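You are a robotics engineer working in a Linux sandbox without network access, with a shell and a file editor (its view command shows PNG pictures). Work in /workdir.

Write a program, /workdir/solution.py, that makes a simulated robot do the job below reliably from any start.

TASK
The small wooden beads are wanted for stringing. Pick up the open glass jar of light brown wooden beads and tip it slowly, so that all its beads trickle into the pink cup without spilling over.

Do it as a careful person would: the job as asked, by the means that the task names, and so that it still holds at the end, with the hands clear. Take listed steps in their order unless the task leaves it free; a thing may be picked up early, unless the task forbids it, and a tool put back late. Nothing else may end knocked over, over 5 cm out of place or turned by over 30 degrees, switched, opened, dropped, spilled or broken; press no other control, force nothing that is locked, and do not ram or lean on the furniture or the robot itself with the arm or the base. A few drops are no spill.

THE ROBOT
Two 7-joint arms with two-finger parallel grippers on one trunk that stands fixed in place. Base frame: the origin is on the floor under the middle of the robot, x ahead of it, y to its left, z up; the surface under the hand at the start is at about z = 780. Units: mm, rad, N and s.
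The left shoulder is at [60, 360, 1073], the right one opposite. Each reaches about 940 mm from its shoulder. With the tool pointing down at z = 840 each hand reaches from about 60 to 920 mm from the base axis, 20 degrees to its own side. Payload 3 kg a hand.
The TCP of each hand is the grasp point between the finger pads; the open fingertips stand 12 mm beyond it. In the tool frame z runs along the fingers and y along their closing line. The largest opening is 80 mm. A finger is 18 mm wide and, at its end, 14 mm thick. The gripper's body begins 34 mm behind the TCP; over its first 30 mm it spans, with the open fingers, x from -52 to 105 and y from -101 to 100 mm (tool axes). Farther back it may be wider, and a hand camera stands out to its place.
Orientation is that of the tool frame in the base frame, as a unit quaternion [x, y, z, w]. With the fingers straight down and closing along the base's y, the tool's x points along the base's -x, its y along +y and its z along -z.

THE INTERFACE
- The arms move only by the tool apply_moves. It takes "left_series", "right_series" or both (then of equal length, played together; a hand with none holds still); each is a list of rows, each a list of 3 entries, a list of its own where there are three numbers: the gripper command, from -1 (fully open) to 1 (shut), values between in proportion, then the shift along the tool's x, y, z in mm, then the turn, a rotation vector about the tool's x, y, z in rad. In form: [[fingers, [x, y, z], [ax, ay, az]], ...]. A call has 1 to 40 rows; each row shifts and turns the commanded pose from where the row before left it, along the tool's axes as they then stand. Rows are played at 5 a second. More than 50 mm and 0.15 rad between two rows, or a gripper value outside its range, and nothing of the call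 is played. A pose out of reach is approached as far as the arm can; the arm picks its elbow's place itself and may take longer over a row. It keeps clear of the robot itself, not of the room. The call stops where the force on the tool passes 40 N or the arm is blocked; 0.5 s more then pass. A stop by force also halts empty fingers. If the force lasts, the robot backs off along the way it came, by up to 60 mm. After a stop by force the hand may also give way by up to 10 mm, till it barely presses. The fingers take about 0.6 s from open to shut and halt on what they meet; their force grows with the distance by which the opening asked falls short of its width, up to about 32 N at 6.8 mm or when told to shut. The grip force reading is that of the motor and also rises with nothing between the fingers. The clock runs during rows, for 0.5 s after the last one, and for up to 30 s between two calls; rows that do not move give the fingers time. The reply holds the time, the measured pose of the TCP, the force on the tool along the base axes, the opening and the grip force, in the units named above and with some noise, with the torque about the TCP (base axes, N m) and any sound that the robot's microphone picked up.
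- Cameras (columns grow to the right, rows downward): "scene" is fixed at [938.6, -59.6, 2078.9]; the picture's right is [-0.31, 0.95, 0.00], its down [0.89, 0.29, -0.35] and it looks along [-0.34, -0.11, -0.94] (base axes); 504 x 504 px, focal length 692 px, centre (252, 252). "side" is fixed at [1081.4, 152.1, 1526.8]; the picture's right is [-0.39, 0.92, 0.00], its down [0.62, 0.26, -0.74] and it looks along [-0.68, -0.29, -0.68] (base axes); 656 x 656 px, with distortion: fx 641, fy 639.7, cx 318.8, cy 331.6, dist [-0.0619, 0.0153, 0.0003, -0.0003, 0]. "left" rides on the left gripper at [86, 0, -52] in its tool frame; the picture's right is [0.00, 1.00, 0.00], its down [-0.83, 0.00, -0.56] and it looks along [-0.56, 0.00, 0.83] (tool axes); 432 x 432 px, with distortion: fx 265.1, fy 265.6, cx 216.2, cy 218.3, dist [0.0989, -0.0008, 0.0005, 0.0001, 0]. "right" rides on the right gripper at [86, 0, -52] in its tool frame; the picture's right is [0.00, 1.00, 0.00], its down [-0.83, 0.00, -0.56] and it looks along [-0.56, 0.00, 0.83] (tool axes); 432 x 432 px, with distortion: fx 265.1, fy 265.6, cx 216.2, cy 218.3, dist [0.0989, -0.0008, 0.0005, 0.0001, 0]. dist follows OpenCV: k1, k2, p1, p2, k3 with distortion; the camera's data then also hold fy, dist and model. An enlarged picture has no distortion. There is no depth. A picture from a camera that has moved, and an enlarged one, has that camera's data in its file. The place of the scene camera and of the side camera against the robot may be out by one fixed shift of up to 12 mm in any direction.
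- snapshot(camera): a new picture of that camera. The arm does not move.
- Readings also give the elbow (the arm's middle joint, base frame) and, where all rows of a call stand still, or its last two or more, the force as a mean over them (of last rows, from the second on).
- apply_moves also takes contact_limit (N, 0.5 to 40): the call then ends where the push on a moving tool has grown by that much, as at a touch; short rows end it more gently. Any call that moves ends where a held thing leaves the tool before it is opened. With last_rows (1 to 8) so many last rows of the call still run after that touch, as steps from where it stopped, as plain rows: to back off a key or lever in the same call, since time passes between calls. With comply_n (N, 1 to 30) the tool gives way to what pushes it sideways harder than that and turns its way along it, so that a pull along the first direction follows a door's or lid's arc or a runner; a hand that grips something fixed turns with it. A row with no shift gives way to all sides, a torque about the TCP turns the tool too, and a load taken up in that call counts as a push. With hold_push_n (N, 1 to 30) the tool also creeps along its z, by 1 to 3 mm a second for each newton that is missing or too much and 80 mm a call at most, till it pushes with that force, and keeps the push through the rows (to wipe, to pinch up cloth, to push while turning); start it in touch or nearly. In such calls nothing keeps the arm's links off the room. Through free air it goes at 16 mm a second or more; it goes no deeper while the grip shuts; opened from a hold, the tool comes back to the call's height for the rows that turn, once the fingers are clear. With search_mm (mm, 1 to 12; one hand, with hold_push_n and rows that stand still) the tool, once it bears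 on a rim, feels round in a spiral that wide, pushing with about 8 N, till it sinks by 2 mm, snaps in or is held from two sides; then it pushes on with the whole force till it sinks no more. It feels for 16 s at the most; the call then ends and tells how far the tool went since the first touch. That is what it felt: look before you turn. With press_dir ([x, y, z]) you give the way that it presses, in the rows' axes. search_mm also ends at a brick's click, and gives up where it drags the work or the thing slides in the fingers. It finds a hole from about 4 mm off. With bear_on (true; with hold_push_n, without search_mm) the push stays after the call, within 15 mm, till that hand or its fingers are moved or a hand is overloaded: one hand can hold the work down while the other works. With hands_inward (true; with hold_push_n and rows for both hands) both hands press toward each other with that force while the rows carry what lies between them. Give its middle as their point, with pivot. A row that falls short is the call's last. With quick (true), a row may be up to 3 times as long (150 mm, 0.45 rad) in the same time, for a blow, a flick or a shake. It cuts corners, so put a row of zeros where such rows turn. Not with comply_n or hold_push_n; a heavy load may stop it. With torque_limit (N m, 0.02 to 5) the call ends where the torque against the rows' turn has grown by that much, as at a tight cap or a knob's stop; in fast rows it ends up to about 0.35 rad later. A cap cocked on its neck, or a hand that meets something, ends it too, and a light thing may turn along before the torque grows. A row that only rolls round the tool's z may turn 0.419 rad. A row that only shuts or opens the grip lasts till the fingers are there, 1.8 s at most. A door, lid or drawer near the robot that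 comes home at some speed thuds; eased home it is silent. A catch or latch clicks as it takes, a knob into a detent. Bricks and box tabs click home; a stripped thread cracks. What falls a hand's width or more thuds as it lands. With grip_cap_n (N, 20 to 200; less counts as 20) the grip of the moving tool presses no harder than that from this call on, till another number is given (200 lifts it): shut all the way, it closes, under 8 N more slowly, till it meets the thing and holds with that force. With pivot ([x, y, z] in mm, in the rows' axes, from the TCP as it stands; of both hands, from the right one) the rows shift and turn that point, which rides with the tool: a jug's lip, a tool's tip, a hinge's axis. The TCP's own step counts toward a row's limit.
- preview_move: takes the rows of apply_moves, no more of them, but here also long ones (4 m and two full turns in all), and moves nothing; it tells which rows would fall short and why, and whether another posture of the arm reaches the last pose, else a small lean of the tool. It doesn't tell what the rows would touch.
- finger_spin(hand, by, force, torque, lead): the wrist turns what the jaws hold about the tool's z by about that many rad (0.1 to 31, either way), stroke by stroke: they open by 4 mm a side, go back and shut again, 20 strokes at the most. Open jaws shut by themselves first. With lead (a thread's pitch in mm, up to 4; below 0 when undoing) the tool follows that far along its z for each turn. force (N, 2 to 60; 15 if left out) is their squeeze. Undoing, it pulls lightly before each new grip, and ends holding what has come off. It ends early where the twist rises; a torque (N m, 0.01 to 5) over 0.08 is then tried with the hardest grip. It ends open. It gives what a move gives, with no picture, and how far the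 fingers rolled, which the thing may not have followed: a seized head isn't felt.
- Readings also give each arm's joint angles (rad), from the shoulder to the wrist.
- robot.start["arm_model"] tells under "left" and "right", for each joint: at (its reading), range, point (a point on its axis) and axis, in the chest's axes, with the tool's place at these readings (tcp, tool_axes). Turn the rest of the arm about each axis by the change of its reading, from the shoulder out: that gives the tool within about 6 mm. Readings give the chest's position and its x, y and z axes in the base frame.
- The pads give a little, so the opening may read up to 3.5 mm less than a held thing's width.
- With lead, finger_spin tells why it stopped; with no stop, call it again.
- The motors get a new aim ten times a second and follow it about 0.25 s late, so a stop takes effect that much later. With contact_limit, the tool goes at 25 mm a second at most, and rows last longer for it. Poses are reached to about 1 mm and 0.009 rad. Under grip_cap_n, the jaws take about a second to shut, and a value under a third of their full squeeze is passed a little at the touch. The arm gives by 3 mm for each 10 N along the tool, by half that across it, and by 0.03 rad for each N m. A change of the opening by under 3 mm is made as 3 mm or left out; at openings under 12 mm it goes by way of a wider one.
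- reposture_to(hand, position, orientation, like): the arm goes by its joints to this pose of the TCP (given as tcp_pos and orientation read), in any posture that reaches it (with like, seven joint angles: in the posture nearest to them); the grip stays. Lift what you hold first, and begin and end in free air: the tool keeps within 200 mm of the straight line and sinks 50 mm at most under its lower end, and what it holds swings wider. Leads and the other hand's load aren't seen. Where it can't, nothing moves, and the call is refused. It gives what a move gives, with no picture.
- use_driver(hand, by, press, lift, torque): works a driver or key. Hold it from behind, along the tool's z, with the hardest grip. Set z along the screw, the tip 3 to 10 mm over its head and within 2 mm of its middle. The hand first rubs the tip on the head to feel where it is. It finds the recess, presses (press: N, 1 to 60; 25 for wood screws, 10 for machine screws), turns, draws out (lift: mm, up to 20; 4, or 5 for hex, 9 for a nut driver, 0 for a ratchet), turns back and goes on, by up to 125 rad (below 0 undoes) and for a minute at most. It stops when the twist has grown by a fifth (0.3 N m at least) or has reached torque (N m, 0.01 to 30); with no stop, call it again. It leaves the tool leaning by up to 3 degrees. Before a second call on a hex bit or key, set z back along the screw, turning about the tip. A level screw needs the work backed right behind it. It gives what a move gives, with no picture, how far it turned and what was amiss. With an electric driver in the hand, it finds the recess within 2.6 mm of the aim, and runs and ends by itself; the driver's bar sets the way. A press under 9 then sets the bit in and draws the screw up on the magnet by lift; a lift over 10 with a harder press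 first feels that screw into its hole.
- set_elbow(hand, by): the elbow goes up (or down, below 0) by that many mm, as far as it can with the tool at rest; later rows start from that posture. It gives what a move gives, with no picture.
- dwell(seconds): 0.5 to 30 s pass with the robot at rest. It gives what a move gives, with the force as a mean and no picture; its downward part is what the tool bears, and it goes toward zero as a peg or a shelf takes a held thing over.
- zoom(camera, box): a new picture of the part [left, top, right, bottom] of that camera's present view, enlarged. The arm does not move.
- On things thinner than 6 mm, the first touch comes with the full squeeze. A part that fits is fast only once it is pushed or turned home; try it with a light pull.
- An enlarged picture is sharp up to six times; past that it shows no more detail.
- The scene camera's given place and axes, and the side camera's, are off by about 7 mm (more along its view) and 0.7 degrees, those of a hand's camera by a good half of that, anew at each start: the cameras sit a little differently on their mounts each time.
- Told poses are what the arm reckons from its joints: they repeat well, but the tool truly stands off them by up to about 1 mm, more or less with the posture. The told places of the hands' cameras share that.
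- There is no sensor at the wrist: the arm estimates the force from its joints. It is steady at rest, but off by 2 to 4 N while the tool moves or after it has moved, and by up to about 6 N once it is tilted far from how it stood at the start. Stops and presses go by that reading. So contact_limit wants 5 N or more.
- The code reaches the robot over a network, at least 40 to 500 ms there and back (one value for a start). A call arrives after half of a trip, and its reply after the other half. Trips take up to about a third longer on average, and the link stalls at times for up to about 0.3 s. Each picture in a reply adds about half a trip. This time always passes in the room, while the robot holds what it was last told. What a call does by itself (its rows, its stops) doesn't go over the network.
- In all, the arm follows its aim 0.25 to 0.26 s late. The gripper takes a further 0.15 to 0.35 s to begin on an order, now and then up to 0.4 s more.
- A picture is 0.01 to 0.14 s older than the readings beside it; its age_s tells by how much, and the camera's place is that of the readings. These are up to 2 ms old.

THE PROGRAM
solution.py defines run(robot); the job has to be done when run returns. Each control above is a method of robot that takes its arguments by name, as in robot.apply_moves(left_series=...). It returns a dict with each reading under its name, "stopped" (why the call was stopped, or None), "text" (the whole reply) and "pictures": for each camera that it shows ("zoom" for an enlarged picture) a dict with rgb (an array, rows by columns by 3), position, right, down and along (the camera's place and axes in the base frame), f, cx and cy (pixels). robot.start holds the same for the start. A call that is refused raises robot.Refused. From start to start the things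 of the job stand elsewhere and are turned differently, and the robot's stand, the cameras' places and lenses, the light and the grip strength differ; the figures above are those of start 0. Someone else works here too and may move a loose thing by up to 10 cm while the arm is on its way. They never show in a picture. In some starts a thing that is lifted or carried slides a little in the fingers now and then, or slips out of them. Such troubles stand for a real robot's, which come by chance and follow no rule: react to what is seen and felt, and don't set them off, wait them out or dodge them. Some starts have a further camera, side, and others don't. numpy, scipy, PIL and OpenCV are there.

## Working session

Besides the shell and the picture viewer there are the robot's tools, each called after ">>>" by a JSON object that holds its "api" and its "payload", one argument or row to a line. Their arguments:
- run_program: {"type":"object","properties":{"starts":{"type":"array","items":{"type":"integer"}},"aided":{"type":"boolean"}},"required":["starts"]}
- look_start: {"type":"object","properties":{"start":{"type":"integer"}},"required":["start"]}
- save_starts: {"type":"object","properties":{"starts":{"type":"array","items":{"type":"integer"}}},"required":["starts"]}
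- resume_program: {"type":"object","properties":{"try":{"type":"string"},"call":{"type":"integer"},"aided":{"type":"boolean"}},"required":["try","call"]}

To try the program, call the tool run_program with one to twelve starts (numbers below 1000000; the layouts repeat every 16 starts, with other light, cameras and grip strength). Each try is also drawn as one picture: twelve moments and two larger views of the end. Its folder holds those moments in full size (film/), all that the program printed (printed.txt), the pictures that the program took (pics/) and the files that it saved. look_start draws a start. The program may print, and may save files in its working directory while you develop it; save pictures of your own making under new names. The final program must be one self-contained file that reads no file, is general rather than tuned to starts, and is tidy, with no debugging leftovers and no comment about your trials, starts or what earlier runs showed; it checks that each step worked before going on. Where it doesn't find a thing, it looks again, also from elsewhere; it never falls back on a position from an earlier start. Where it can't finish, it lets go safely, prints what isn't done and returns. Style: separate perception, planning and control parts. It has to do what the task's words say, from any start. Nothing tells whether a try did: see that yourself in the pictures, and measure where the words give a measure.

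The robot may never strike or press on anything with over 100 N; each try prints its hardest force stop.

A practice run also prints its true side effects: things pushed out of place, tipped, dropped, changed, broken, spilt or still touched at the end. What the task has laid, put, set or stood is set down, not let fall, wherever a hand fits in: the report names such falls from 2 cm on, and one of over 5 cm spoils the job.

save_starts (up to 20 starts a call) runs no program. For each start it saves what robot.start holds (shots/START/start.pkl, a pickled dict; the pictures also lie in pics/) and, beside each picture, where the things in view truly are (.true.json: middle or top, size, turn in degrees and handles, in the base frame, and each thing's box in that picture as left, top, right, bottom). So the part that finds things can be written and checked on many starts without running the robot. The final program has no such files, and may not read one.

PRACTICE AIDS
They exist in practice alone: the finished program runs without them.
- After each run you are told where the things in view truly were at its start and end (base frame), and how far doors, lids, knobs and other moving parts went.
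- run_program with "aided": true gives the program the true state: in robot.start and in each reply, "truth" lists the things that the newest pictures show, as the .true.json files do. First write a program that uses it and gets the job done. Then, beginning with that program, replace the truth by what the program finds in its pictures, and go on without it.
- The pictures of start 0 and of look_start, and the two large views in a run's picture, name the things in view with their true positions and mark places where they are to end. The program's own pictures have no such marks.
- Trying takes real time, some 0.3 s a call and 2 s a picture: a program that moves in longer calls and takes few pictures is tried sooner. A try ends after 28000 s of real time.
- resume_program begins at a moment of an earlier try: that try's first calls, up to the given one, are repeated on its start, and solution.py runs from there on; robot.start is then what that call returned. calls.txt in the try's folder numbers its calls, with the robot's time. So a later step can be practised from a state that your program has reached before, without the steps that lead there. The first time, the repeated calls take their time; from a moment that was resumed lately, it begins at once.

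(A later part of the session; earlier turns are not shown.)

```bash
cd /workdir && sed -n 1,560p solution.py
```

```text
"""Pours the wooden beads from their open jar into the pink cup and stands the jar back.

The left hand takes the jar from the side with its camera on top, so that the camera
sees into the jar's mouth and watches the grip and the cup while the jar is tipped.
Lengths are in mm, angles in rad unless a name says otherwise; places are in the base frame.
"""
import itertools
from collections import namedtuple

import cv2
import numpy as np
from scipy import ndimage
from scipy.optimize import least_squares, minimize
from scipy.spatial.transform import Rotation

UP = np.array([0.0, 0.0, 1.0])
TABLE_Z = 780.0

JAR_RADIUS, JAR_HEIGHT, LIP_RADIUS = 36.0, 98.0, 27.5
JAR_PROFILE = ([0.0, 72.0, 84.0, JAR_HEIGHT], [JAR_RADIUS, JAR_RADIUS, 30.0, 29.5])
COLLAR_HEIGHT, COLLAR_RADIUS, COLLAR_HALF_WIDTH = 82.3, 28.5, 1.4  # the shiny band at the foot of the jar's neck
CUP_HEIGHT, CUP_FOOT_RADIUS, CUP_RIM_RADIUS = 75.0, 31.0, 41.5


class Trouble(Exception):
    """A step failed in a way that the program cannot mend."""


class Pose(namedtuple("Pose", "pos rot")):
    """A rigid placement; a @ b composes two of them."""

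    def __matmul__(self, other):
        return Pose(self.pos + self.rot @ other.pos, self.rot @ other.rot)

    def inverse(self):
        return Pose(-self.rot.T @ self.pos, self.rot.T)

    def apply(self, points):
        return np.asarray(points) @ self.rot.T + self.pos

    def shifted(self, offset):
        return Pose(self.pos + offset, self.rot)


def turn(vector):
    return Rotation.from_rotvec(vector).as_matrix()


def turn_vector(matrix):
    return Rotation.from_matrix(matrix).as_rotvec()


def level(heading):
    """The horizontal unit vector of a heading."""
    return np.array([np.cos(heading), np.sin(heading), 0.0])


def on_table(xy, height=0.0):
    return np.array([xy[0], xy[1], TABLE_Z + height])


def unit_circle(count):
    angles = np.linspace(0.0, 2 * np.pi, count, endpoint=False)
    return np.stack([np.cos(angles), np.sin(angles), np.zeros(count)], axis=-1)


def grid_offsets(reach, step):
    """Horizontal offsets on a square grid, within reach of the origin."""
    ticks = np.arange(-np.floor(reach / step), np.floor(reach / step) + 1) * step
    offsets = np.array([(x, y, 0.0) for x in ticks for y in ticks])
    return offsets[np.linalg.norm(offsets, axis=1) <= reach + 1e-6]


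def portions(items, most):
    """A list cut into parts of about equal length, none longer than most."""
    cuts = np.linspace(0, len(items), int(np.ceil(len(items) / most)) + 1).round().astype(int)
    return [items[begin:end] for begin, end in zip(cuts, cuts[1:])]


# ----------------------------------------------------------------------------------------
# Perception
# ----------------------------------------------------------------------------------------

WORK_AREA = ((250.0, 1050.0), (-520.0, 450.0))
WOOD_TINT = np.log([1.09, 1.0, 0.857])  # the table's red, green and blue in a camera without a colour cast

# Edges of a fingertip as the hand camera sees them: tool x, distance from the pad's face, tool z.
FINGER_EDGES = np.array([
    [[7.9, 2.0, 10.9], [7.9, 13.5, 10.9]],
    [[8.8, 9.3, 8.0], [8.8, 9.25, -4.5]],
    [[8.7, 14.25, 8.0], [8.7, 14.3, -4.5]],
    [[7.0, 8.0, -5.4], [-7.5, 8.0, -5.4]],
    [[-8.6, 0.8, -5.1], [-8.6, 7.2, -5.1]],
    [[-8.7, 0.0, -4.5], [-8.7, 0.0, 1.0]],
])


class View:
    """A picture with its camera; shift corrects the camera's told place, and gains its colour cast."""

    def __init__(self, picture, shift=np.zeros(3), gains=np.ones(3)):
        self.rgb = (picture["rgb"] * gains).astype(np.float32)
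        self.size = np.array(self.rgb.shape[1::-1])
        self.origin = np.asarray(picture["position"], float) + shift
        self.axes = np.array([picture["right"], picture["down"], picture["along"]], float)
        self.focal = np.array([picture["f"], picture.get("fy", picture["f"])], float)
        self.centre = np.array([picture["cx"], picture["cy"]], float) - 0.5
        self.dist = np.array(picture.get("dist", np.zeros(5)), float)
        self.log_layers = {}

    def project(self, points):
        """Pixels of points; what lies far outside the view gets a pixel far outside."""
        local = (np.asarray(points) - self.origin) @ self.axes.T
        depth = np.maximum(local[..., 2], 1e-3)
        x, y = local[..., 0] / depth, local[..., 1] / depth
        k1, k2, p1, p2, k3 = self.dist
        r2 = np.minimum(x * x + y * y, 2.0)
        radial = 1 + r2 * (k1 + r2 * (k2 + r2 * k3))
        xy = np.minimum(np.abs(x * y), 1.0) * np.sign(x * y)
        bent = np.stack([x * radial + 2 * p1 * xy + p2 * (r2 + 2 * np.minimum(x * x, 2.0)),
                         y * radial + 2 * p2 * xy + p1 * (r2 + 2 * np.minimum(y * y, 2.0))], axis=-1)
        pixels = np.clip(bent * self.focal + self.centre, -1e4, 1e4)
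        return np.where(local[..., 2:] > 1.0, pixels, -1e4)

    def rays(self, pixels):
        flat = ((np.asarray(pixels, float) - self.centre) / self.focal).reshape(-1, 1, 2)
        flat = cv2.undistortPoints(flat, np.eye(3), self.dist).reshape(-1, 2)
        return np.column_stack([flat, np.ones(len(flat))]) @ self.axes

    def on_plane(self, pixels, z):
        """Where the pixels' rays meet a level plane (or several, along a new middle axis)."""
        rays = self.rays(pixels)[:, None, :]
        reach = (np.atleast_1d(z) - self.origin[2]) / np.minimum(rays[..., 2], -1e-3)
        return self.origin + rays * reach[..., None]

    def holds(self, pixels, margin=0.0):
        return ((pixels >= margin) & (pixels <= self.size - 1 - margin)).all(axis=-1)

    def pixels_per_mm(self, point):
        return self.focal[0] / max((np.asarray(point) - self.origin) @ self.axes[2], 1.0)

    def chroma(self, weights, blur):
        """A colour contrast that doesn't depend on brightness."""
        rgb = cv2.GaussianBlur(self.rgb, (0, 0), blur)
        return rgb @ np.array(weights, np.float32) / (rgb.sum(axis=2) + 30.0)

    def warmth(self, blur=0.7):
        """Wood is warm; glass rims, metal and the robot are not."""
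        return self.chroma((1, 0, -1), blur)

    def pinkness(self, blur=0.8):
        """Pink against the colour of the wood in the same picture."""
        pink = self.chroma((1, -2, 1), blur)
        wood = (self.warmth() > 0.05) & (np.abs(pink) < 0.06)
        return pink - (np.median(pink[wood]) if wood.mean() > 0.03 else 0.0)

    def woodiness(self):
        return (self.warmth(1.0) > 0.04) & (np.abs(self.pinkness(1.0)) < 0.06)

    def edge_strength(self, pixels, normals, blur, full):
        """0 to 1: how much the colour changes across each pixel along its normal (full counts as strong)."""
        if blur not in self.log_layers:
            self.log_layers[blur] = cv2.split(cv2.GaussianBlur(np.log(self.rgb + 25.0), (0, 0), 0.8 * blur))
        steps = [read_pixels(layer, pixels + blur * normals, 0.0) - read_pixels(layer, pixels - blur * normals, 0.0)
                 for layer in self.log_layers[blur]]
        return np.tanh(np.linalg.norm(steps, axis=0) / full) * self.holds(pixels, blur)

    def outline_mask(self, points):
        """The pixels inside the convex outline of points."""
        mask = np.zeros(self.rgb.shape[:2], np.uint8)
        pixels = self.project(points)
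        pixels = pixels[(np.abs(pixels) < 1e4).all(axis=1)]
        if len(pixels) > 2:
            cv2.fillConvexPoly(mask, cv2.convexHull(np.round(pixels * 8).astype(np.int32)), 1, shift=3)
        return mask > 0


def read_pixels(image, pixels, outside=np.nan):
    return ndimage.map_coordinates(image, [pixels[..., 1], pixels[..., 0]], order=1, cval=outside)


def round_body(heights, radii, count=24):
    """Points on a body of revolution that stands at the origin."""
    return np.vstack([unit_circle(count) * r + UP * h for h, r in zip(heights, radii)])


def cup_body(xy):
    return on_table(xy) + round_body([0.0, CUP_HEIGHT], [CUP_FOOT_RADIUS, CUP_RIM_RADIUS])


def jar_body(jar, slack=0.0):
    return jar.apply(round_body(JAR_PROFILE[0], np.array(JAR_PROFILE[1]) + slack))


def standing_jar(xy, heading=0.0):
    """The jar's pose: origin under its foot, z along its axis, x away from the hand that takes it."""
    return Pose(on_table(xy), turn(UP * heading))


def unit_normals(run):
    return run[..., ::-1] * [1, -1] / np.maximum(np.linalg.norm(run, axis=-1, keepdims=True), 1e-9)


def climb(score, starts, step):
    """The best of the local maxima of score near starts, as (place, score)."""
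    simplex = np.vstack([np.zeros(len(starts[0])), np.eye(len(starts[0]))]) * step
    fits = [minimize(lambda place: -score(place), start, method="Nelder-Mead",
                     options={"initial_simplex": start + simplex, "xatol": 0.05, "fatol": 1e-3}) for start in starts]
    best = min(fits, key=lambda fit: fit.fun)
    return best.x, float(-best.fun)


def measure_colour_gains(view):
    """The gains of red, green and blue that give wood, the commonest colour of the work area, its true tint."""
    pixels = view.project(on_table(np.mean(WORK_AREA, axis=1)) + grid_offsets(380.0, 8.0))
    columns, rows = pixels[view.holds(pixels)].round().astype(int).T
    colours = np.log(cv2.GaussianBlur(view.rgb, (0, 0), 1.0)[rows, columns] + 4.0)
    tints = colours - colours[:, 1:2]
    alike = np.linalg.norm(tints[::20, None] - tints, axis=2) < 0.035
    return np.exp(WOOD_TINT - np.median(tints[alike[alike.sum(axis=1).argmax()]], axis=0))


def measure_camera_shift(view, tool, opening):
    """How far the hand camera truly sits from its told place (tool axes), from the fingertips' edges."""
    along = np.linspace(0.0, 1.0, 8)[:, None, None]
    points = (FINGER_EDGES[:, 0] * (1 - along) + FINGER_EDGES[:, 1] * along).reshape(-1, 3)
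    tangents = np.tile(FINGER_EDGES[:, 1] - FINGER_EDGES[:, 0], (len(along), 1))
    sides = [np.array([1.0, side, 1.0]) for side in (-1, 1)]
    points = np.vstack([(points + [0, opening / 2, 0]) * side for side in sides])
    tangents = np.vstack([tangents * side for side in sides])
    normals = unit_normals(view.project(tool.apply(points + 0.05 * tangents)) - view.project(tool.apply(points)))

    def score(shifts, blur):
        pixels = view.project(tool.apply(points - np.reshape(shifts, (-1, 1, 3))))
        return view.edge_strength(pixels, normals, blur, 0.5).mean(axis=1)

    across, depth = np.arange(-12.0, 12.1, 1.0), np.arange(-20.0, 20.1, 2.0)
    shifts = np.array(list(itertools.product(across, across, depth))) @ view.axes @ tool.rot
    scores = np.concatenate([score(part, 2.0) for part in np.array_split(shifts, 8)])
    return climb(lambda shift: score(shift, 1.0)[0], shifts[np.argsort(-scores)[:4]], 1.0)


def bead_map(view, plane_z, corner, cells, step):
    """How strongly each cell of a level grid looks like a heap of wooden beads."""
    xs, ys = (corner[k] + step * np.arange(cells[k]) for k in range(2))
    points = np.stack([*np.meshgrid(xs, ys, indexing="ij"), np.full(cells, plane_z)], axis=-1)
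    pixels = view.project(points)
    blur = max(0.3, 0.5 * step * view.pixels_per_mm(points.mean(axis=(0, 1))) - 0.3)
    light = read_pixels(cv2.GaussianBlur(np.log(view.rgb.mean(axis=2) + 20.0), (0, 0), blur), pixels, 0.0)
    brown = read_pixels(view.woodiness().astype(np.float32), pixels, 0.0) > 0.5
    brown = ndimage.binary_erosion(ndimage.binary_closing(brown), iterations=2)
    gx, gy = np.gradient(light, step)
    xx, yy, xy = (ndimage.gaussian_filter(g * brown, 4.0 / step) for g in (gx * gx, gy * gy, gx * gy))
    grain_free = (xx + yy) / 2 - np.hypot((xx - yy) / 2, xy)
    return ndimage.gaussian_filter(np.sqrt(np.maximum(grain_free, 0.0)), 10.0 / step), points


def bead_heaps(view, count=3):
    """The likeliest places of a jar of wooden beads in a view, as (strength, xy), best first."""
    step = 2.0
    cells = [int((high - low) / step) for low, high in WORK_AREA]
    strength, points = bead_map(view, TABLE_Z + 50.0, [low for low, _ in WORK_AREA], cells, step)
    peaks = np.argwhere((strength == ndimage.maximum_filter(strength, 31)) & (strength > 0.004))
    heaps = [(float(strength[i, j]), points[i, j, :2]) for i, j in peaks]
    return sorted(heaps, key=lambda heap: -heap[0])[:count]


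def cup_misfit(rays, xy):
    """How far each ray (as its points at the cup's heights) passes outside a cup that stands at xy."""
    radii = np.linspace(CUP_FOOT_RADIUS, CUP_RIM_RADIUS, rays.shape[1])
    return (np.linalg.norm(rays[..., :2] - xy, axis=-1) - radii).min(axis=1)


def fit_cup(view, blob, near):
    """Fits the cup's outline to a pink blob; gives xy and the share of the outline that agrees."""
    contour = max(cv2.findContours(blob.astype(np.uint8), cv2.RETR_EXTERNAL, cv2.CHAIN_APPROX_NONE)[0], key=len)
    edge = contour[::max(1, len(contour) // 240), 0].astype(float)
    edge = edge[view.holds(edge, 2.0)]
    if len(edge) < 20:
        return near, 0.0
    rays = view.on_plane(edge, TABLE_Z + np.linspace(0.0, CUP_HEIGHT, 26))
    tries = near + grid_offsets(60.0, 4.0)[:, :2]
    misfits = np.array([cup_misfit(rays[::3], xy) for xy in tries])
    xy = tries[np.argmin(np.square(np.clip(misfits, -6.0, 12.0)).sum(axis=1))]
    xy = least_squares(lambda place: cup_misfit(rays, place), xy, loss="cauchy", f_scale=1.5).x
    tolerance = 2.5 + 1.5 / view.pixels_per_mm(on_table(xy))
    agreeing = np.abs(cup_misfit(rays, xy)) < tolerance
    offsets = rays[agreeing][..., :2] - xy
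    nearest = (np.linalg.norm(offsets, axis=-1) - np.linspace(CUP_FOOT_RADIUS, CUP_RIM_RADIUS, 26)).argmin(axis=1)
    touch = offsets[np.arange(len(offsets)), nearest]
    sectors = np.unique(np.floor(np.arctan2(touch[:, 1], touch[:, 0]) / (np.pi / 12)))
    model = view.outline_mask(cup_body(xy))
    within = (blob & ndimage.binary_dilation(model, iterations=3)).sum() / blob.sum()
    return xy, (len(sectors) / 24.0 if within > 0.9 and (blob & model).sum() > 0.25 * model.sum() else 0.0)


def find_cup(view):
    """The pink cup in a view, as (xy, share of its outline seen), or None."""
    pinkness = view.pinkness()
    labels, count = ndimage.label(ndimage.binary_opening(pinkness > 0.055, iterations=1))
    found = []
    for index in range(1, count + 1):
        blob = labels == index
        if blob.sum() < 150 or np.median(pinkness[blob]) > 0.33:
            continue
        middle = view.on_plane([ndimage.center_of_mass(blob)[::-1]], TABLE_Z + 0.6 * CUP_HEIGHT)[0, 0]
        area = blob.sum() / view.pixels_per_mm(middle) ** 2
        if area > 1200 and all(low < middle[k] < high for k, (low, high) in enumerate(WORK_AREA)):
            found.append(fit_cup(view, blob, middle[:2]))
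    return max((fit for fit in found if fit[1] > 0.3), key=lambda fit: fit[1], default=None)


def bead_share(view, cup):
    """The share of the cup's mouth in which wooden beads are seen rather than its pink inside."""
    mouth = view.outline_mask(on_table(cup, CUP_HEIGHT) + unit_circle(24) * (CUP_RIM_RADIUS - 8.0))
    return (view.woodiness() & mouth).sum() / max(mouth.sum(), 1)


COLLAR = unit_circle(48) * COLLAR_RADIUS + UP * COLLAR_HEIGHT
# The jar's sharp circles: radius, height, the contrast that counts as strong, weight.
JAR_EDGES = ((27.3, 83.6, 0.4, 0.4), (29.8, 81.0, 0.4, 0.35), (27.4, JAR_HEIGHT, 0.12, 0.25))


def loop_normals(pixels):
    return unit_normals(np.roll(pixels, -1, axis=-2) - np.roll(pixels, 1, axis=-2))


def collar_score(view, warmth, collars):
    """0 to 1: how well a cold band between warm wood or beads follows each loop of points."""
    pixels = view.project(collars)
    depth = np.maximum((collars - view.origin) @ view.axes[2], 1.0)
    reach = (1.4 * COLLAR_HALF_WIDTH * view.focal[0] / depth + 1.5)[..., None] * loop_normals(pixels)
    beside = np.minimum(read_pixels(warmth, pixels + reach, -1.0), read_pixels(warmth, pixels - reach, -1.0))
    return np.tanh(np.maximum(beside - read_pixels(warmth, pixels, 1.0), 0.0) / 0.04).mean(axis=-1)


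def jar_edge_score(view, jars, blur):
    """0 to 1 for each pose of the jar: how well the picture's edges run along the jar's circles."""
    positions, rotations = np.array([jar.pos for jar in jars]), np.array([jar.rot.T for jar in jars])
    total = 0.0
    for radius, height, full, weight in JAR_EDGES:
        pixels = view.project((unit_circle(72) * radius + UP * height) @ rotations + positions[:, None])
        normals = loop_normals(pixels)
        strength = (view.edge_strength(pixels, normals, blur, full)
                    - view.edge_strength(pixels, normals[..., ::-1] * [1, -1], blur, full))
        seen = view.holds(pixels, blur).sum(axis=-1)
        total += weight * np.maximum(strength, 0.0).sum(axis=-1) / np.maximum(seen, 40)
    return total


def find_standing_jar(view, near, reach):
    """The open jar upright on the table within reach of near, by its collar and rim: (xy, score) or None."""
    scale = view.pixels_per_mm(on_table(near, COLLAR_HEIGHT))
    warmth = view.warmth(np.clip(0.6 * scale, 0.7, 2.0))
    blur = float(np.clip(0.7 * scale, 1.0, 2.0))

    def score(places):
        jars = [standing_jar(place) for place in places]
        collars = np.array([jar.apply(COLLAR) for jar in jars])
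        return collar_score(view, warmth, collars) + jar_edge_score(view, jars, blur)

    places = on_table(near) + grid_offsets(reach, 1.5)
    rough = np.concatenate([collar_score(view, warmth, part[:, None] + COLLAR[::2])
                            for part in np.array_split(places, 1 + len(places) // 4000)])
    places = places[np.argsort(-rough)[:600], :2]
    xy, best = climb(lambda place: score([place])[0], places[np.argsort(-score(places))[:3]], 1.0)
    return (xy, best) if best > 0.58 else None


def slid_hold(hold, slide):
    """The jar's pose in the tool after its collar moved (along the tool's x, y, z) and it pivoted between the pads."""
    collar = hold.apply(UP * COLLAR_HEIGHT)
    pivot = turn([0.0, np.radians(slide[3]), 0.0])
    return Pose(collar + slide[:3] - pivot @ collar, pivot) @ hold


def measure_hold(view, tool, hold, span, gain):
    """The jar's pose in the tool, with the score of its edges.

    The search goes span mm about hold, which is kept unless another pose scores better by gain.
    """
    def score(slides, blur):
        doubt = np.linalg.norm(np.array(slides) * [0.003, 0.008, 0.003, 0.006], axis=1)
        return jar_edge_score(view, [tool @ slid_hold(hold, slide) for slide in slides], blur) - np.minimum(doubt, 0.08)

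    ticks = np.arange(-span, span + 0.1, 1.5)
    slides = np.array(list(itertools.product(ticks, [0.0], ticks, ticks[::4] - ticks[::4].mean())))
    starts = np.vstack([np.zeros(4), slides[np.argsort(-score(slides, 2.5))[:5]]])
    slide, best = climb(lambda slide: score([slide], 1.5)[0], starts, 0.7)
    present = score([np.zeros(4)], 1.5)[0]
    return (slid_hold(hold, slide), best) if best > present + gain else (hold, present)


def bead_area(view, region, least_warmth, point):
    """The area in mm2, at the distance of point, of what looks like beads in a region of the view."""
    beads = region & (view.warmth(1.0) > least_warmth) & (view.pinkness() < 0.055)
    return ndimage.binary_opening(beads, iterations=3).sum() / view.pixels_per_mm(point) ** 2


def beads_in_tipped_jar(view, jar):
    """The area of the beads in the tipped jar, seen against the room above the table."""
    return bead_area(view, view.outline_mask(jar_body(jar, -2.0)), 0.12, jar.apply(UP * JAR_HEIGHT / 2))


def beads_in_upright_jar(view, jar, cup):
    """The area of the last few beads on the floor of the upright jar, seen through its mouth against the table."""
    floor = (view.outline_mask(jar.apply(round_body([2.0, 14.0], [JAR_RADIUS] * 2)))
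             & view.outline_mask(jar.apply(round_body([COLLAR_HEIGHT], [COLLAR_RADIUS - 4.0])))
             & ~view.outline_mask(cup_body(cup)))
    return bead_area(view, floor, np.median(view.warmth(1.0)[floor]) + 0.07, jar.pos) if floor.any() else 0.0


class Room:
    """Heights of the things on the table: space is free wherever some view sees wood through it."""

    STEP = 10.0
    CORNER = np.array([WORK_AREA[0][0], WORK_AREA[1][0], TABLE_Z + 5.0])
    CELLS = (80, 97, 13)
    FAR = 150.0

    def __init__(self):
        self.points = self.CORNER + self.STEP * np.moveaxis(np.indices(self.CELLS), 0, -1)
        self.free = np.zeros(self.CELLS, bool)
        self.covered = np.zeros(self.CELLS, int)
        self.distance = np.full(self.CELLS, self.FAR)

    def add(self, view, doubt, jar):
        """Takes in a view whose aim may be off by doubt; the jar's points mark beads that could pass for the table."""
        other = ndimage.binary_opening(~view.woodiness(), iterations=2) | view.outline_mask(jar)
        pixels = view.project(self.points)
        seen = view.holds(pixels)
        depth = np.maximum((self.points - view.origin) @ view.axes[2], 1.0)
        gap = read_pixels(ndimage.distance_transform_edt(~other), pixels, 0.0) * depth / view.focal[0]
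        self.free |= seen & (gap > doubt)
        self.covered += seen

    def leave_out(self, xy, radius):
        """Frees the space of a thing that is tracked by itself."""
        self.free |= np.linalg.norm(self.points[..., :2] - xy, axis=-1) < radius

    def settle(self):
        """Works out the distances to what stands on the table."""
        filled = ~self.free & (self.covered >= 2)
        standing = ndimage.binary_dilation(ndimage.binary_opening(filled[..., :2].all(axis=2), np.ones((3, 3))))
        filled = np.logical_or.accumulate(filled[..., ::-1], axis=2)[..., ::-1] & standing[..., None]
        if filled.any():
            self.distance = np.minimum(ndimage.distance_transform_edt(~filled, self.STEP), self.FAR)

    def clearance(self, points):
        index = (points - self.CORNER) / self.STEP
        within = np.clip(index, 0, np.array(self.CELLS) - 1)
        beyond = np.linalg.norm(index - within, axis=-1) * self.STEP
        return np.hypot(ndimage.map_coordinates(self.distance, np.moveaxis(within, -1, 0), order=1), beyond)


# ----------------------------------------------------------------------------------------
# Planning
# ----------------------------------------------------------------------------------------

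GRIP_HEIGHT, GRIP_SHORT, GRIP_PITCH = 62.0, 6.0, np.radians(15.0)
# Where the hand stops to look on its way to the jar: (back from the grip, above it).
APPROACH = ((200.0, 230.0), (160.0, 100.0), (115.0, 25.0), (62.0, 0.0))
SIDE_POSTURE = np.array([0.1, 0.5, 0.1, 2.0, 1.8, 1.1, 0.5])
CARRY_HEIGHT = 40.0
LAST_TILT_DEG = 150.0
# The low point of the jar's lip over the tilt: how far short of the cup's middle, how high over the table.
LIP_TILTS_DEG = (0.0, 25.0, 45.0, 60.0, 75.0, 90.0, 105.0, 125.0, 150.0)
LIP_SHORT = (78.0, 62.0, 42.0, 24.0, 14.0, 12.0, 12.0, 10.0, 5.0)
LIP_HEIGHT = (138.0, 134.0, 127.0, 119.0, 109.0, 98.0, 91.0, 90.0, 93.0)


def box_points(centre, half, axes=np.eye(3), step=9.0):
    """Points on the faces of a box."""
    ticks = [np.linspace(-h, h, int(2 * h / step) + 2) for h in half]
    points = np.array(list(itertools.product(*ticks)))
    return np.array(centre) + points[np.isclose(np.abs(points), half).any(axis=1)] @ axes


HAND_POINTS = np.vstack([
    box_points((0, 0, -67), (28, 102, 33)),
    box_points((-41, 0, -52), (11, 17, 20)),
    box_points((92, 0, -61), (14, 14, 12), np.array([[0, 1, 0], [-0.83, 0, -0.56], [-0.56, 0, 0.83]])),
    box_points((0, 0, -115), (25, 102, 15), step=14.0),
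    round_body(np.arange(-205.0, -99.0, 15.0), [48.0] * 8, 16),
    *[box_points((0, side * 45, 3), (9, 7, 9)) for side in (-1, 1)],
    *[box_points((0, side * 55, -20), (10, 11, 14)) for side in (-1, 1)],
])
JAR_POINTS = round_body(np.linspace(0, JAR_HEIGHT, 15), np.interp(np.linspace(0, JAR_HEIGHT, 15), *JAR_PROFILE))


def planned_hold():
    """The jar's pose in the tool as it is taken: from the side, the fingers dipping a little."""
    fingers = np.array([np.cos(GRIP_PITCH), 0.0, -np.sin(GRIP_PITCH)])
    closing = np.array([0.0, -1.0, 0.0])
    tool_in_jar = Pose(np.array([-GRIP_SHORT, 0.0, GRIP_HEIGHT]),
                       np.column_stack([np.cross(closing, fingers), closing, fingers]))
    return tool_in_jar.inverse()


def approach_pose(xy, heading, back=0.0, above=0.0):
    return (standing_jar(xy, heading) @ planned_hold().inverse()).shifted(UP * above - level(heading) * back)


def between(start, goal, shares):
    swing = turn_vector(goal.rot @ start.rot.T)
    return [Pose(start.pos + (goal.pos - start.pos) * share, turn(swing * share) @ start.rot) for share in shares]


def gap(start, goal):
    """The distance and the angle from one pose to another."""
    return np.linalg.norm(goal.pos - start.pos), np.linalg.norm(turn_vector(goal.rot @ start.rot.T))


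def subdivide(poses, step=35.0, swing=0.2):
    """The path through poses in steps no longer than given."""
    path = [poses[0]]
    for goal in poses[1:]:
        distance, angle = gap(path[-1], goal)
        count = int(np.ceil(max(distance / step, angle / swing, 1.0)))
        path += between(path[-1], goal, np.arange(1, count + 1) / count)
    return path


def cup_clearance(points, xy):
    height = points[..., 2] - TABLE_Z
    wall = np.interp(height, [0.0, CUP_HEIGHT], [CUP_FOOT_RADIUS, CUP_RIM_RADIUS])
    outside, above = np.linalg.norm(points[..., :2] - xy, axis=-1) - wall, height - CUP_HEIGHT
    return np.minimum(np.maximum(outside, above), 0.0) + np.hypot(np.maximum(outside, 0.0), np.maximum(above, 0.0))


class Arm:
    """Kinematics of one arm; it follows a path with the least joint motion, as its controller does."""

    STRAIGHT_ELBOW, STRAIGHT_WRIST = 0.47, 0.0
    LINK_RADIUS = 70.0

    def __init__(self, start, side):
        model = start["arm_model"][side]
        chest = Pose(np.array(start["chest position"], float), np.array(start["chest axes"], float).T)
        self.rest = np.array(model["at"], float)
        self.limits = np.array(model["range"], float)
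        self.limits[3, 0], self.limits[5, 0] = self.STRAIGHT_ELBOW, self.STRAIGHT_WRIST
        self.points = chest.apply(model["point"])
        axes = np.array(model["axis"], float) @ chest.rot.T
        self.axes = axes / np.linalg.norm(axes, axis=1, keepdims=True)
        self.tool = chest @ Pose(np.array(model["tcp"], float), np.array(model["tool_axes"], float).T)

    def bearing(self, xy):
        """The heading from the shoulder to a place."""
        return np.arctan2(xy[1] - self.points[0, 1], xy[0] - self.points[0, 0])

    def forward(self, joints):
        """The tool's pose, and a point on each joint's axis with that axis."""
        link, points, axes = Pose(np.zeros(3), np.eye(3)), [], []
        for point, axis, spin in zip(self.points, self.axes, turn(self.axes * (joints - self.rest)[:, None])):
            points.append(link.apply(point))
            axes.append(link.rot @ axis)
            link = link @ Pose(point - spin @ point, spin)
        return link @ self.tool, np.array(points), np.array(axes)
```

```bash
cd /workdir && sed -n 561,900p solution.py
```

```text
    def solve(self, goal, joints, rounds=8):
        """Joint angles near the given ones that reach goal, or None."""
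        for _ in range(rounds):
            tool, points, axes = self.forward(joints)
            error = np.concatenate([(goal.pos - tool.pos) / 300.0, turn_vector(goal.rot @ tool.rot.T)])
            size = np.linalg.norm(error)
            if size < 3e-3:
                return joints
            jacobian = np.vstack([np.cross(axes, tool.pos - points).T / 300.0, axes.T])
            step = np.linalg.solve(jacobian @ jacobian.T + 1e-3 * np.eye(6), error * min(1.0, 0.4 / size))
            joints = np.clip(joints + jacobian.T @ step, *self.limits.T)
        return None

    def follow(self, path, joints):
        """The joint angles along a path, or None where it leaves the arm's reach."""
        track = []
        for goal in path:
            joints = self.solve(goal, joints)
            if joints is None:
                return None
            track.append(joints)
        return np.array(track)

    def margin(self, track):
        return np.minimum(track - self.limits[:, 0], self.limits[:, 1] - track).min()

    def spine(self, joints):
        """Points along the forearm and the wrist."""
        tool, points, _ = self.forward(joints)
        return np.vstack([np.linspace(points[3], points[4], 6), tool.apply([[0.0, 0.0, -220.0]])])


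class Pour(namedtuple("Pour", "heading skew swing rise")):
    """A way to tip the jar over the cup.

    The hand starts along heading and the jar tips toward heading + skew. That direction
    swings on by swing as the tilt grows, so that the wrist's roll does most of the work.
    rise lifts the early part over things that stand near.
    """

    def jar_pose(self, cup, tilt_deg):
        heading = self.heading + self.swing * np.clip((tilt_deg - 30.0) / (LAST_TILT_DEG - 30.0), 0.0, 1.0)
        toward = level(heading + self.skew)
        rot = turn(np.cross(UP, toward) * np.radians(tilt_deg)) @ turn(UP * heading)
        height = np.interp(tilt_deg, LIP_TILTS_DEG, LIP_HEIGHT) + np.interp(tilt_deg, [20.0, 90.0], [self.rise, 0.0])
        lip = on_table(cup, height) - toward * np.interp(tilt_deg, LIP_TILTS_DEG, LIP_SHORT)
        return Pose(lip - rot @ (level(self.skew) * LIP_RADIUS + UP * JAR_HEIGHT), rot)

    def tool_stops(self, tool, hold, cup):
        """The tool's whole way: from where it is to the cup, and on to the last tilt."""
        tilts = [self.jar_pose(cup, tilt) @ hold.inverse() for tilt in np.linspace(0.0, LAST_TILT_DEG, 20)]
        return carry_stops(tool, tilts[0]) + tilts[1:]


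def carry_stops(start, goal):
    """Up first or down last, so that the way between two poses is level."""
    height = max(start.pos[2], goal.pos[2])
    return [start, start.shifted(UP * (height - start.pos[2])), goal.shifted(UP * (height - goal.pos[2])), goal]


class Planner:
    """Chooses among ways to take, tip and stand the jar, by room to the things and to the joints' limits."""

    GOOD_MERIT = 4.0

    def __init__(self, arm, room):
        self.arm, self.room = arm, room

    def rate(self, stops, joints, cup, hold=None):
        """The merit, 0 to 5, of a path of the tool; 0 where it won't do."""
        path = subdivide(stops)
        shape = HAND_POINTS if hold is None else np.vstack([HAND_POINTS, hold.apply(JAR_POINTS)])
        points = np.array([pose.apply(shape) for pose in path])
        known = min(cup_clearance(points, cup).min() + (0.0 if hold is None else 6.0),
                    points[:, :len(HAND_POINTS), 2].min() - TABLE_Z + 12.0)
        track = self.arm.follow(path, joints) if known > 10.0 else None
        if track is None:
            return 0.0
        spine = np.array([self.arm.spine(joints) for joints in track[::2]])
        known = min(known, cup_clearance(spine, cup).min() - Arm.LINK_RADIUS)
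        margin = self.arm.margin(track)
        if known < 10.0 or margin < 0.08:
            return 0.0
        mapped = self.room.clearance(points[:, ::3])
        room = min(mapped.min(), self.room.clearance(spine).min() - Arm.LINK_RADIUS)
        return (min(known / 20.0, 1.0) + 2.0 * np.clip(room / 25.0, 0.0, 1.0) + min(margin / 0.4, 1.0)
                + np.exp(-200.0 * (mapped < 5.0).mean()))

    def grasp(self, jar, cup, shunned):
        """The hand's heading for taking the jar, unlike the shunned ones if it can be, and the arm's first posture."""
        options = []
        for offset_deg in np.arange(-100.0, -9.0, 5.0):
            heading = self.arm.bearing(jar) + np.radians(offset_deg)
            stops = [approach_pose(jar, heading, *stop) for stop in (*APPROACH, (0.0, 0.0), (0.0, CARRY_HEIGHT))]
            posture = self.arm.solve(stops[0], SIDE_POSTURE, rounds=60)
            if posture is not None:
                merit = self.rate(stops, posture, cup) * (1.0 - abs(offset_deg + 42.0) / 1000.0)
                likeness = sum(abs(heading - other) < np.radians(12.0) for other in shunned)
                options.append((merit * 0.75 ** likeness, (heading, posture)))
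        return self.best(options, "there is no way to take the jar from the side")

    def pours(self, tool, joints, hold, cup):
        """The ways to carry the held jar to the cup and tip it, best first."""
        options = []
        for rise in (0.0, 45.0, 90.0):
            for offset, skew, swing in itertools.product((-20, -35, -50, -65, -80), (-25, -35, -45, -55, -65),
                                                         (-10, -35, -60, -85, -110)):
                pour = Pour(self.arm.bearing(cup) + np.radians(offset), np.radians(skew), np.radians(swing), rise)
                merit = self.rate(pour.tool_stops(tool, hold, cup), joints, cup, hold)
                options.append((merit * (1.0 - (2 * rise + abs(skew + 45) - swing / 10) / 1000.0), pour))
            if max(option[0] for option in options) > self.GOOD_MERIT:
                break
        return self.ranked(options)

    def place(self, tool, joints, hold, cup, home):
        """The jar's pose on the table, as near to its pose at home as there is room."""
        options = []
        for offset in sorted(grid_offsets(90.0, 22.0), key=np.linalg.norm):
            for veer in np.radians([0.0, -15.0, 15.0]):
                jar = Pose(home.pos + offset, turn(UP * veer) @ home.rot)
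                down = jar @ hold.inverse()
                merit = self.rate(carry_stops(tool, down.shifted(UP * CARRY_HEIGHT)) + [down], joints, cup, hold)
                options.append((merit * (1.0 - np.linalg.norm(offset) / 200.0 - abs(veer) / 3.0), jar))
            if max(option[0] for option in options) > self.GOOD_MERIT / 2:
                break
        return self.best(options, "there is no room to stand the jar back")

    @staticmethod
    def ranked(options):
        """The usable choices among (merit, choice) pairs, best first."""
        return [choice for merit, choice in sorted(options, key=lambda option: -option[0]) if merit > 0.0]

    def best(self, options, complaint):
        choices = self.ranked(options)
        if not choices:
            raise Trouble(complaint)
        return choices[0]


# ----------------------------------------------------------------------------------------
# Control
# ----------------------------------------------------------------------------------------

OPEN, SHUT = -1.0, 1.0
TOUCH_N = 7.0
MAX_ROWS = 40


class Hand:
    """One arm with its gripper and its camera."""

    def __init__(self, robot, side):
        self.robot, self.side = robot, side
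        self.reading = robot.start
        self.fingers = OPEN
        self.camera_shifts = []

    @property
    def tool(self):
        return Pose(np.array(self.reading[f"{self.side}_tcp_pos"], float),
                    Rotation.from_quat(self.reading[f"{self.side}_orientation"]).as_matrix())

    @property
    def joints(self):
        return np.array(self.reading[f"{self.side}_joint angles"], float)

    @property
    def opening(self):
        return self.reading[f"{self.side}_gripper_width"]

    def series(self, poses):
        """The rows that lead from the present pose through poses, under their argument's name."""
        steps = [a.inverse() @ b for a, b in zip([self.tool, *poses], poses)]
        rows = [[self.fingers, step.pos.tolist(), turn_vector(step.rot).tolist()] for step in steps]
        return {f"{self.side}_series": rows}

    def can_follow(self, stops):
        return "fall short" not in self.robot.preview_move(**self.series(stops))["text"]

    def follow(self, stops, step=25.0, swing=0.08, **limits):
        """Moves through stops, a row at least for each; tells whether the last one was reached."""
        path = subdivide([self.tool, *stops], step, swing)[1:]
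        return all(self.play(part, **limits) for part in portions(path, MAX_ROWS))

    def play(self, poses, **limits):
        """Plays a row for each pose, and one more if the last is narrowly missed; tells whether it was reached."""
        self.reading = self.robot.apply_moves(**self.series(poses), **limits)
        if not self.reading["stopped"] and not self.is_at(poses[-1]) and self.is_at(poses[-1], slack=3.0):
            self.reading = self.robot.apply_moves(**self.series(poses[-1:]), **limits)
        return not self.reading["stopped"] and self.is_at(poses[-1])

    def is_at(self, pose, slack=1.0):
        distance, angle = gap(self.tool, pose)
        return distance < 4.0 * slack and angle < 0.04 * slack

    def reposture(self, goal, like):
        """Goes to goal by the joints, in a posture like the given one; tells whether it got there."""
        try:
            self.reading = self.robot.reposture_to(hand=self.side, position=goal.pos.tolist(), like=like.tolist(),
                                                   orientation=Rotation.from_matrix(goal.rot).as_quat().tolist())
        except self.robot.Refused:
            return False
        return self.is_at(goal)

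    def set_fingers(self, command):
        self.fingers = command
        self.reading = self.robot.apply_moves(**self.series([self.tool] * 4))

    def dwell(self, seconds):
        self.reading = self.robot.dwell(seconds=seconds)

    def calibrate(self, picture):
        """Adds a measure of the camera's true place, from a picture of the open fingers."""
        shift, score = measure_camera_shift(View(picture), self.tool, self.opening)
        if score > 0.55:
            self.camera_shifts.append(shift)

    def camera_shift(self):
        return self.tool.rot @ np.median(self.camera_shifts or [np.zeros(3)], axis=0)


class Cameras:
    """Takes pictures and turns them into views."""

    def __init__(self, robot, hands):
        self.robot = robot
        self.hands = {hand.side: hand for hand in hands}
        self.gains = {name: measure_colour_gains(View(picture)) for name, picture in robot.start["pictures"].items()}
        self.fixed = [name for name in ("scene", "side") if name in self.gains]

    def view(self, camera, picture):
        shift = self.hands[camera].camera_shift() if camera in self.hands else np.zeros(3)
        return View(picture, shift, self.gains[camera])

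    def look(self, camera, calibrate=False):
        picture = self.robot.snapshot(camera=camera)["pictures"][camera]
        if calibrate:
            self.hands[camera].calibrate(picture)
        return self.view(camera, picture)

    def close_up(self, camera, view, point, span):
        """An enlarged view, span mm wide, around a point that the camera's view shows."""
        half = np.clip(span * view.pixels_per_mm(point) / 2, 30.0, view.size.min() / 2)
        middle = np.clip(view.project(point), half, view.size - half)
        box = [int(edge) for edge in (*(middle - half), *(middle + half))]
        return self.view(camera, self.robot.zoom(camera=camera, box=box)["pictures"]["zoom"])


# ----------------------------------------------------------------------------------------
# The job
# ----------------------------------------------------------------------------------------

class Dropped(Trouble):
    """The jar left the fingers."""


class Tracker:
    """What is known of the jar, the cup and the room, kept up to date by looking."""

    LOOKOUT = Pose(np.array([380.0, -430.0, 1230.0]), turn(UP * np.radians(50.0)) @ np.diag([-1.0, 1.0, -1.0]))
    ASIDE = np.array([520.0, 400.0, 1200.0])
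    MOVED, FARTHEST_MOVE = 15.0, 140.0

    def __init__(self, robot, hand, watcher):
        self.start, self.hand, self.watcher = robot.start, hand, watcher
        self.cameras = Cameras(robot, (hand, watcher))
        self.room = Room()
        self.jar = self.cup = None  # where they stand
        self.cup_from_afar = None  # the cup's place as the lookout sees it, with that camera's own error
        self.hold = None  # the jar's pose in the tool, while it is held

    def survey(self):
        """Posts the right hand as a lookout, finds the jar and the cup, and maps what else stands on the table."""
        for hand in (self.hand, self.watcher):
            hand.calibrate(self.start["pictures"][hand.side])
        views = [(name, self.cameras.view(name, picture)) for name, picture in self.start["pictures"].items()]
        if not (self.watcher.follow([self.LOOKOUT], step=40.0, swing=0.13)
                or self.watcher.reposture(self.LOOKOUT, self.watcher.joints)):
            raise Trouble("the right hand did not reach its lookout")
        views.append(("right", self.cameras.look("right", calibrate=True)))
        views += [(name, self.cameras.look(name)) for name in self.cameras.fixed]
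        self.locate_cup()
        self.locate_jar()
        for name, view in views:
            self.map_view(name, view)

    def map_view(self, camera, view):
        self.room.add(view, 18.0 if camera in self.cameras.fixed else 8.0, jar_body(standing_jar(self.jar), 15.0))
        self.room.leave_out(self.jar, JAR_RADIUS + 34.0)
        self.room.leave_out(self.cup, CUP_RIM_RADIUS + 22.0)
        self.room.settle()

    def views(self, cameras):
        """Views from one camera after another; then again, with the empty left hand moved out of the way."""
        yield from ((camera, self.cameras.look(camera)) for camera in cameras)
        if self.hold is None:
            self.hand.follow([Pose(self.ASIDE, self.hand.tool.rot)], step=40.0)
            yield from ((camera, self.cameras.look(camera)) for camera in cameras)

    def locate_cup(self):
        """Finds the cup anew."""
        for _, view in self.views(("right", *self.cameras.fixed, "left")):
            found = find_cup(view)
            if found:
                self.cup = self.cup_from_afar = found[0]
                return
        raise Trouble("the pink cup was not found")

    def sight_cup(self, view, share):
        """Where a view shows the cup, if it is near its last place and that share of its outline is seen."""
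        found = find_cup(view)
        if found and found[1] >= share and np.linalg.norm(found[0] - self.cup) < self.FARTHEST_MOVE:
            return found[0]
        return None

    def cup_stays(self, if_hidden=True):
        """Whether the lookout sees the cup where it saw it before; a new place is noted."""
        seen = self.sight_cup(self.cameras.look("right"), 0.6)
        if seen is None:
            return if_hidden
        if np.linalg.norm(seen - self.cup_from_afar) < self.MOVED:
            return True
        self.cup = self.cup_from_afar = seen
        return False

    def aim_at_cup(self, view):
        """Takes the cup's exact place from the left hand's near view; fails if the cup has been moved."""
        seen = self.sight_cup(view, 0.45)
        if seen is None or np.linalg.norm(seen - self.cup) > 1.5 * self.MOVED:
            return self.cup_stays(if_hidden=False)
        self.cup = seen
        return True

    def cup_has_beads(self):
        for _, view in self.views(("right", *self.cameras.fixed, "left")):
            seen = self.sight_cup(view, 0.6)
            if seen is not None and bead_share(view, seen) > 0.03:
                return True
        return False
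```

```bash
cd /workdir && sed -n 901,1190p solution.py
```

```text
    def locate_jar(self):
        """Finds the standing jar anew: near its last place if it has one, else by its beads."""
        if self.jar is not None and self.track_jar(self.cameras.look("left")) is not None:
            return
        for camera, view in self.views((*self.cameras.fixed, "right", "left")):
            searches = [] if self.jar is None else [(self.jar, self.FARTHEST_MOVE)]
            searches += [(heap, 55.0) for _, heap in bead_heaps(view)
                         if np.linalg.norm(heap - self.cup) > CUP_RIM_RADIUS + 15.0]
            for near, reach in searches:
                close_up = self.cameras.close_up(camera, view, on_table(near, 70.0), 2 * reach + 110.0)
                found = find_standing_jar(close_up, near, reach)
                if found:
                    self.jar = found[0]
                    return
        raise Trouble("the open jar was not found standing on the table")

    def track_jar(self, view):
        """Measures the standing jar anew; gives how far it is from where it was thought to be, or None."""
        found = find_standing_jar(view, self.jar, self.FARTHEST_MOVE)
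        if not found:
            return None
        moved = np.linalg.norm(found[0] - self.jar)
        self.jar = found[0]
        return moved

    def note_grip(self):
        """Measures how the jar sits in the fingers that have just shut on it."""
        self.hold, _ = measure_hold(self.cameras.look("left"), self.hand.tool, planned_hold(), 3.0, 0.0)

    def check_grip(self):
        """Makes sure that a held jar is still there; the fingers take a moment to close after it has left."""
        if self.hold is None:
            return
        has_left = "left the tool" in str(self.hand.reading["stopped"])
        self.hand.dwell(0.5)
        if has_left or abs(self.hand.opening - 2 * JAR_RADIUS) > 6.0:
            self.jar, self.hold = self.held_jar().pos[:2], None
            raise Dropped("the jar left the fingers")

    def track_hold(self):
        """Measures how the jar sits in the fingers; gives the hand's view."""
        view = self.cameras.look("left")
        self.hold, score = measure_hold(view, self.hand.tool, self.hold, 7.5, 0.07)
        if score < 0.28:
            self.check_grip()
            self.hold, _ = measure_hold(view, self.hand.tool, self.hold, 21.0, 0.1)
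        return view

    def held_jar(self):
        return self.hand.tool @ self.hold

    def jar_is_empty(self):
        view, jar = self.track_hold(), self.held_jar()
        area = beads_in_upright_jar(view, jar, self.cup) if jar.rot[2, 2] > 0.0 else beads_in_tipped_jar(view, jar)
        return area < 12.0


class Job:
    """The steps of the job."""

    CHECK_TILTS_DEG = (30.0, 52.0, 68.0, 80.0, 92.0, 104.0, 116.0, 128.0, 140.0, LAST_TILT_DEG)
    FURTHER_TILTS_DEG = (158.0, 165.0)
    JAR_IN_VIEW_DEG = 139.0  # at steeper tilts the cup hides the jar's mouth from the hand camera
    CUP_IN_VIEW_DEG = (20.0, 95.0)
    TRICKLE_FROM_DEG = 68.0
    TRIES, POURS_PER_GRIP = 6, 3

    def __init__(self, robot):
        self.hand = Hand(robot, "left")
        self.known = Tracker(robot, self.hand, Hand(robot, "right"))
        self.planner = Planner(Arm(robot.start, "left"), self.known.room)
        self.home = None  # the jar's pose where it was first taken
        self.pour = self.pour_cup = None  # the way of tipping, and the place that it aims at
        self.tilt_deg = 0.0
        self.emptied = False

    def do(self):
        self.known.survey()
        for _ in range(self.TRIES):
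            try:
                self.take_jar()
                self.emptied = self.emptied or self.empty_jar()
                self.stand_back()
                if self.emptied:
                    self.check_end()
                    return
                print("The jar could not be emptied in this grip; taking it anew.")
            except Dropped:
                print("The jar slipped out of the fingers; looking for it.")
                self.withdraw()
            self.known.locate_jar()
        raise Trouble("the empty jar is not back in its place" if self.emptied else "beads are left in the jar")

    def go(self, stops, complaint, **options):
        reached = self.hand.follow(stops, **options)
        self.known.check_grip()
        if not reached:
            raise Trouble(complaint)

    def take_jar(self):
        shunned = []
        for _ in range(self.TRIES):
            heading, posture = self.planner.grasp(self.known.jar, self.known.cup, shunned)
            if self.approach(heading, posture) and self.grip(heading):
                return
            shunned.append(heading)
            self.withdraw()
            self.known.locate_cup()
            self.known.locate_jar()
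        raise Trouble("the jar could not be taken")

    def approach(self, heading, posture):
        """Brings the open fingers round the jar, looking on the way; fails if something has been moved."""
        known = self.known
        if not self.hand.reposture(approach_pose(known.jar, heading, *APPROACH[0]), posture):
            return False
        for index, stop in enumerate((*APPROACH[1:], (0.0, 0.0))):
            is_far = index < 2
            view = known.cameras.look("left", calibrate=is_far and self.home is None)
            moved = known.track_jar(view)
            if moved is None or moved > known.MOVED * (3 if index == 0 else 1) or not known.cup_stays():
                return False
            if is_far:
                known.map_view("left", view)
            limits = {"step": 8.0, "contact_limit": TOUCH_N} if stop == (0.0, 0.0) else {}
            if not self.hand.follow([approach_pose(known.jar, heading, *stop)], **limits):
                return False
        moved = known.track_jar(known.cameras.look("left"))
        return moved is not None and moved < 6.0

    def grip(self, heading):
        """Shuts the fingers on the jar and lifts it a little; fails if they don't meet it."""
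        self.hand.set_fingers(SHUT)
        if abs(self.hand.opening - 2 * JAR_RADIUS) > 4.0:
            return False
        self.home = self.home or standing_jar(self.known.jar, heading)
        self.known.note_grip()
        self.go([self.hand.tool.shifted(UP * CARRY_HEIGHT)], "the jar could not be lifted", step=8.0)
        self.known.track_hold()
        return True

    def withdraw(self):
        """Opens the fingers and draws the hand back and up, clear of the jar."""
        self.known.hold = None
        if self.hand.fingers != OPEN:
            self.hand.set_fingers(OPEN)
        tool = self.hand.tool
        away = -tool.rot[:, 2] * [1.0, 1.0, 0.0] if self.tilt_deg < 20.0 else np.zeros(3)
        rise = TABLE_Z + GRIP_HEIGHT + APPROACH[0][1] - tool.pos[2]
        self.tilt_deg = 0.0
        if rise > 10.0:
            self.go([tool.shifted(away * 65.0 + UP * 5.0), tool.shifted(away * 170.0 + UP * rise)],
                    "the left hand could not draw back")

    def tool_for(self, jar):
        """The tool's pose that puts the held jar in a given pose."""
        return jar @ self.known.hold.inverse()

    def carry(self, jar):
        """Carries the upright jar to a pose in short legs; breaks off if the cup has been moved."""
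        self.known.check_grip()
        path = subdivide(carry_stops(self.hand.tool, self.tool_for(jar)), 16.0, 0.075)[1:]
        for leg in portions(path, 6):
            if not self.known.cup_stays():
                return False
            self.go(leg, "the jar could not be carried")
        return True

    def empty_jar(self):
        """Tips the jar over the cup, anew from upright if a bead lodges; tells whether it has become empty."""
        shunned = []
        for _ in range(self.POURS_PER_GRIP):
            self.pour, self.pour_cup = self.choose_pour(shunned), self.known.cup
            if self.pour is None:
                break
            if self.carry(self.pour.jar_pose(self.pour_cup, 0.0)):
                drained = self.trickle() and self.drain()
                self.right_jar()
                if drained and self.known.jar_is_empty():
                    return True
                shunned.append(self.pour)
            self.known.track_hold()
            self.known.locate_cup()
        return False

    def choose_pour(self, shunned):
        """The best way of tipping that is unlike the shunned ones and that the arm says it can follow, or None."""
        tool, hold, cup = self.hand.tool, self.known.hold, self.known.cup
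        for pour in self.planner.pours(tool, self.hand.joints, hold, cup):
            if (not any(np.allclose(pour, other, atol=0.1) for other in shunned)
                    and self.hand.can_follow(pour.tool_stops(tool, hold, cup))):
                return pour
        return None

    def trickle(self):
        """Tips the jar in stages to the last tilt; breaks off if the cup has been moved or the arm falls short."""
        for tilt_deg in self.CHECK_TILTS_DEG:
            view = self.known.track_hold()
            in_view = self.CUP_IN_VIEW_DEG[0] < self.tilt_deg < self.CUP_IN_VIEW_DEG[1]
            if not (self.known.aim_at_cup(view) if in_view else self.known.cup_stays()):
                return False
            self.pour_cup = self.known.cup
            if not self.tilt_to(tilt_deg, 2.0 if tilt_deg <= self.TRICKLE_FROM_DEG else 0.8):
                return False
        return True

    def drain(self):
        """Lets the last beads run, tipping the jar further if some stay and there is room; tells whether all left."""
        for tilt_deg in self.FURTHER_TILTS_DEG:
            if self.runs_empty():
                return True
            further = self.tipping(self.tilt_deg, tilt_deg, 8.0)
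            has_room = self.planner.rate(further, self.hand.joints, self.known.cup, self.known.hold) > 0.0
            if not (has_room and self.hand.can_follow(further) and self.tilt_to(tilt_deg, 1.5)):
                return False
        return self.runs_empty()

    def runs_empty(self):
        """Waits for the trickle to end, then tips the jar back a little and looks into it."""
        self.hand.dwell(1.5)
        self.tilt_to(self.JAR_IN_VIEW_DEG, 1.5)
        return self.known.jar_is_empty()

    def tipping(self, start_deg, goal_deg, rate_deg):
        """The tool's poses from one tilt to another, rate_deg apart."""
        tilts = np.linspace(start_deg, goal_deg, int(np.ceil(abs(goal_deg - start_deg) / rate_deg)) + 1)
        return [self.tool_for(self.pour.jar_pose(self.pour_cup, tilt)) for tilt in tilts]

    def tilt_to(self, goal_deg, rate_deg):
        """Tips the jar by rate_deg a row; tells whether that tilt was reached."""
        start_deg, self.tilt_deg = self.tilt_deg, max(self.tilt_deg, goal_deg)
        reached = self.hand.follow(self.tipping(start_deg, goal_deg, rate_deg), step=12.0, swing=0.12)
        self.known.check_grip()
        self.tilt_deg = goal_deg if reached else np.degrees(np.arccos(self.known.held_jar().rot[2, 2]))
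        return reached

    def right_jar(self):
        if self.tilt_deg > 0.0 and not self.tilt_to(0.0, 3.0):
            raise Trouble("the jar could not be turned upright again")

    def stand_back(self):
        """Stands the jar where it was taken and lets go."""
        for _ in range(self.TRIES):
            jar = self.planner.place(self.hand.tool, self.hand.joints, self.known.hold, self.known.cup, self.home)
            if self.carry(jar.shifted(UP * CARRY_HEIGHT)):
                self.set_down(jar)
                return
        raise Trouble("the cup does not stay in its place")

    def set_down(self, jar):
        """Lowers the jar until the table bears it, and lets go."""
        self.known.track_hold()
        self.go([self.tool_for(jar.shifted(UP * 10.0))], "the jar could not be lowered", step=8.0)
        self.known.track_hold()
        down = self.tool_for(jar)
        for _ in range(3):
            self.hand.follow([down.shifted(-UP * 3.0)], step=1.5, contact_limit=TOUCH_N)
            self.known.check_grip()
            if self.hand.tool.pos[2] < down.pos[2] + 2.5:
                break
        self.known.jar = jar.pos[:2]
        self.withdraw()

    def check_end(self):
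        self.known.locate_jar()
        if not self.known.cup_has_beads():
            raise Trouble("the pink cup is not seen standing with beads in it")

    def give_up(self):
        """Stands a held jar on the table and clears the hand, as far as that can be done."""
        try:
            if self.known.hold is not None:
                self.right_jar()
                self.stand_back()
        except Dropped:
            print("The jar slipped out of the fingers.")
        self.withdraw()


def run(robot):
    job = Job(robot)
    try:
        job.do()
        print("Done: the beads are in the pink cup and the empty jar stands on the table.")
    except (Trouble, robot.Refused) as trouble:
        print(f"Not done: {trouble}.")
        try:
            job.give_up()
        except (Trouble, robot.Refused) as further:
            print(f"The hand could not be cleared: {further}.")
```

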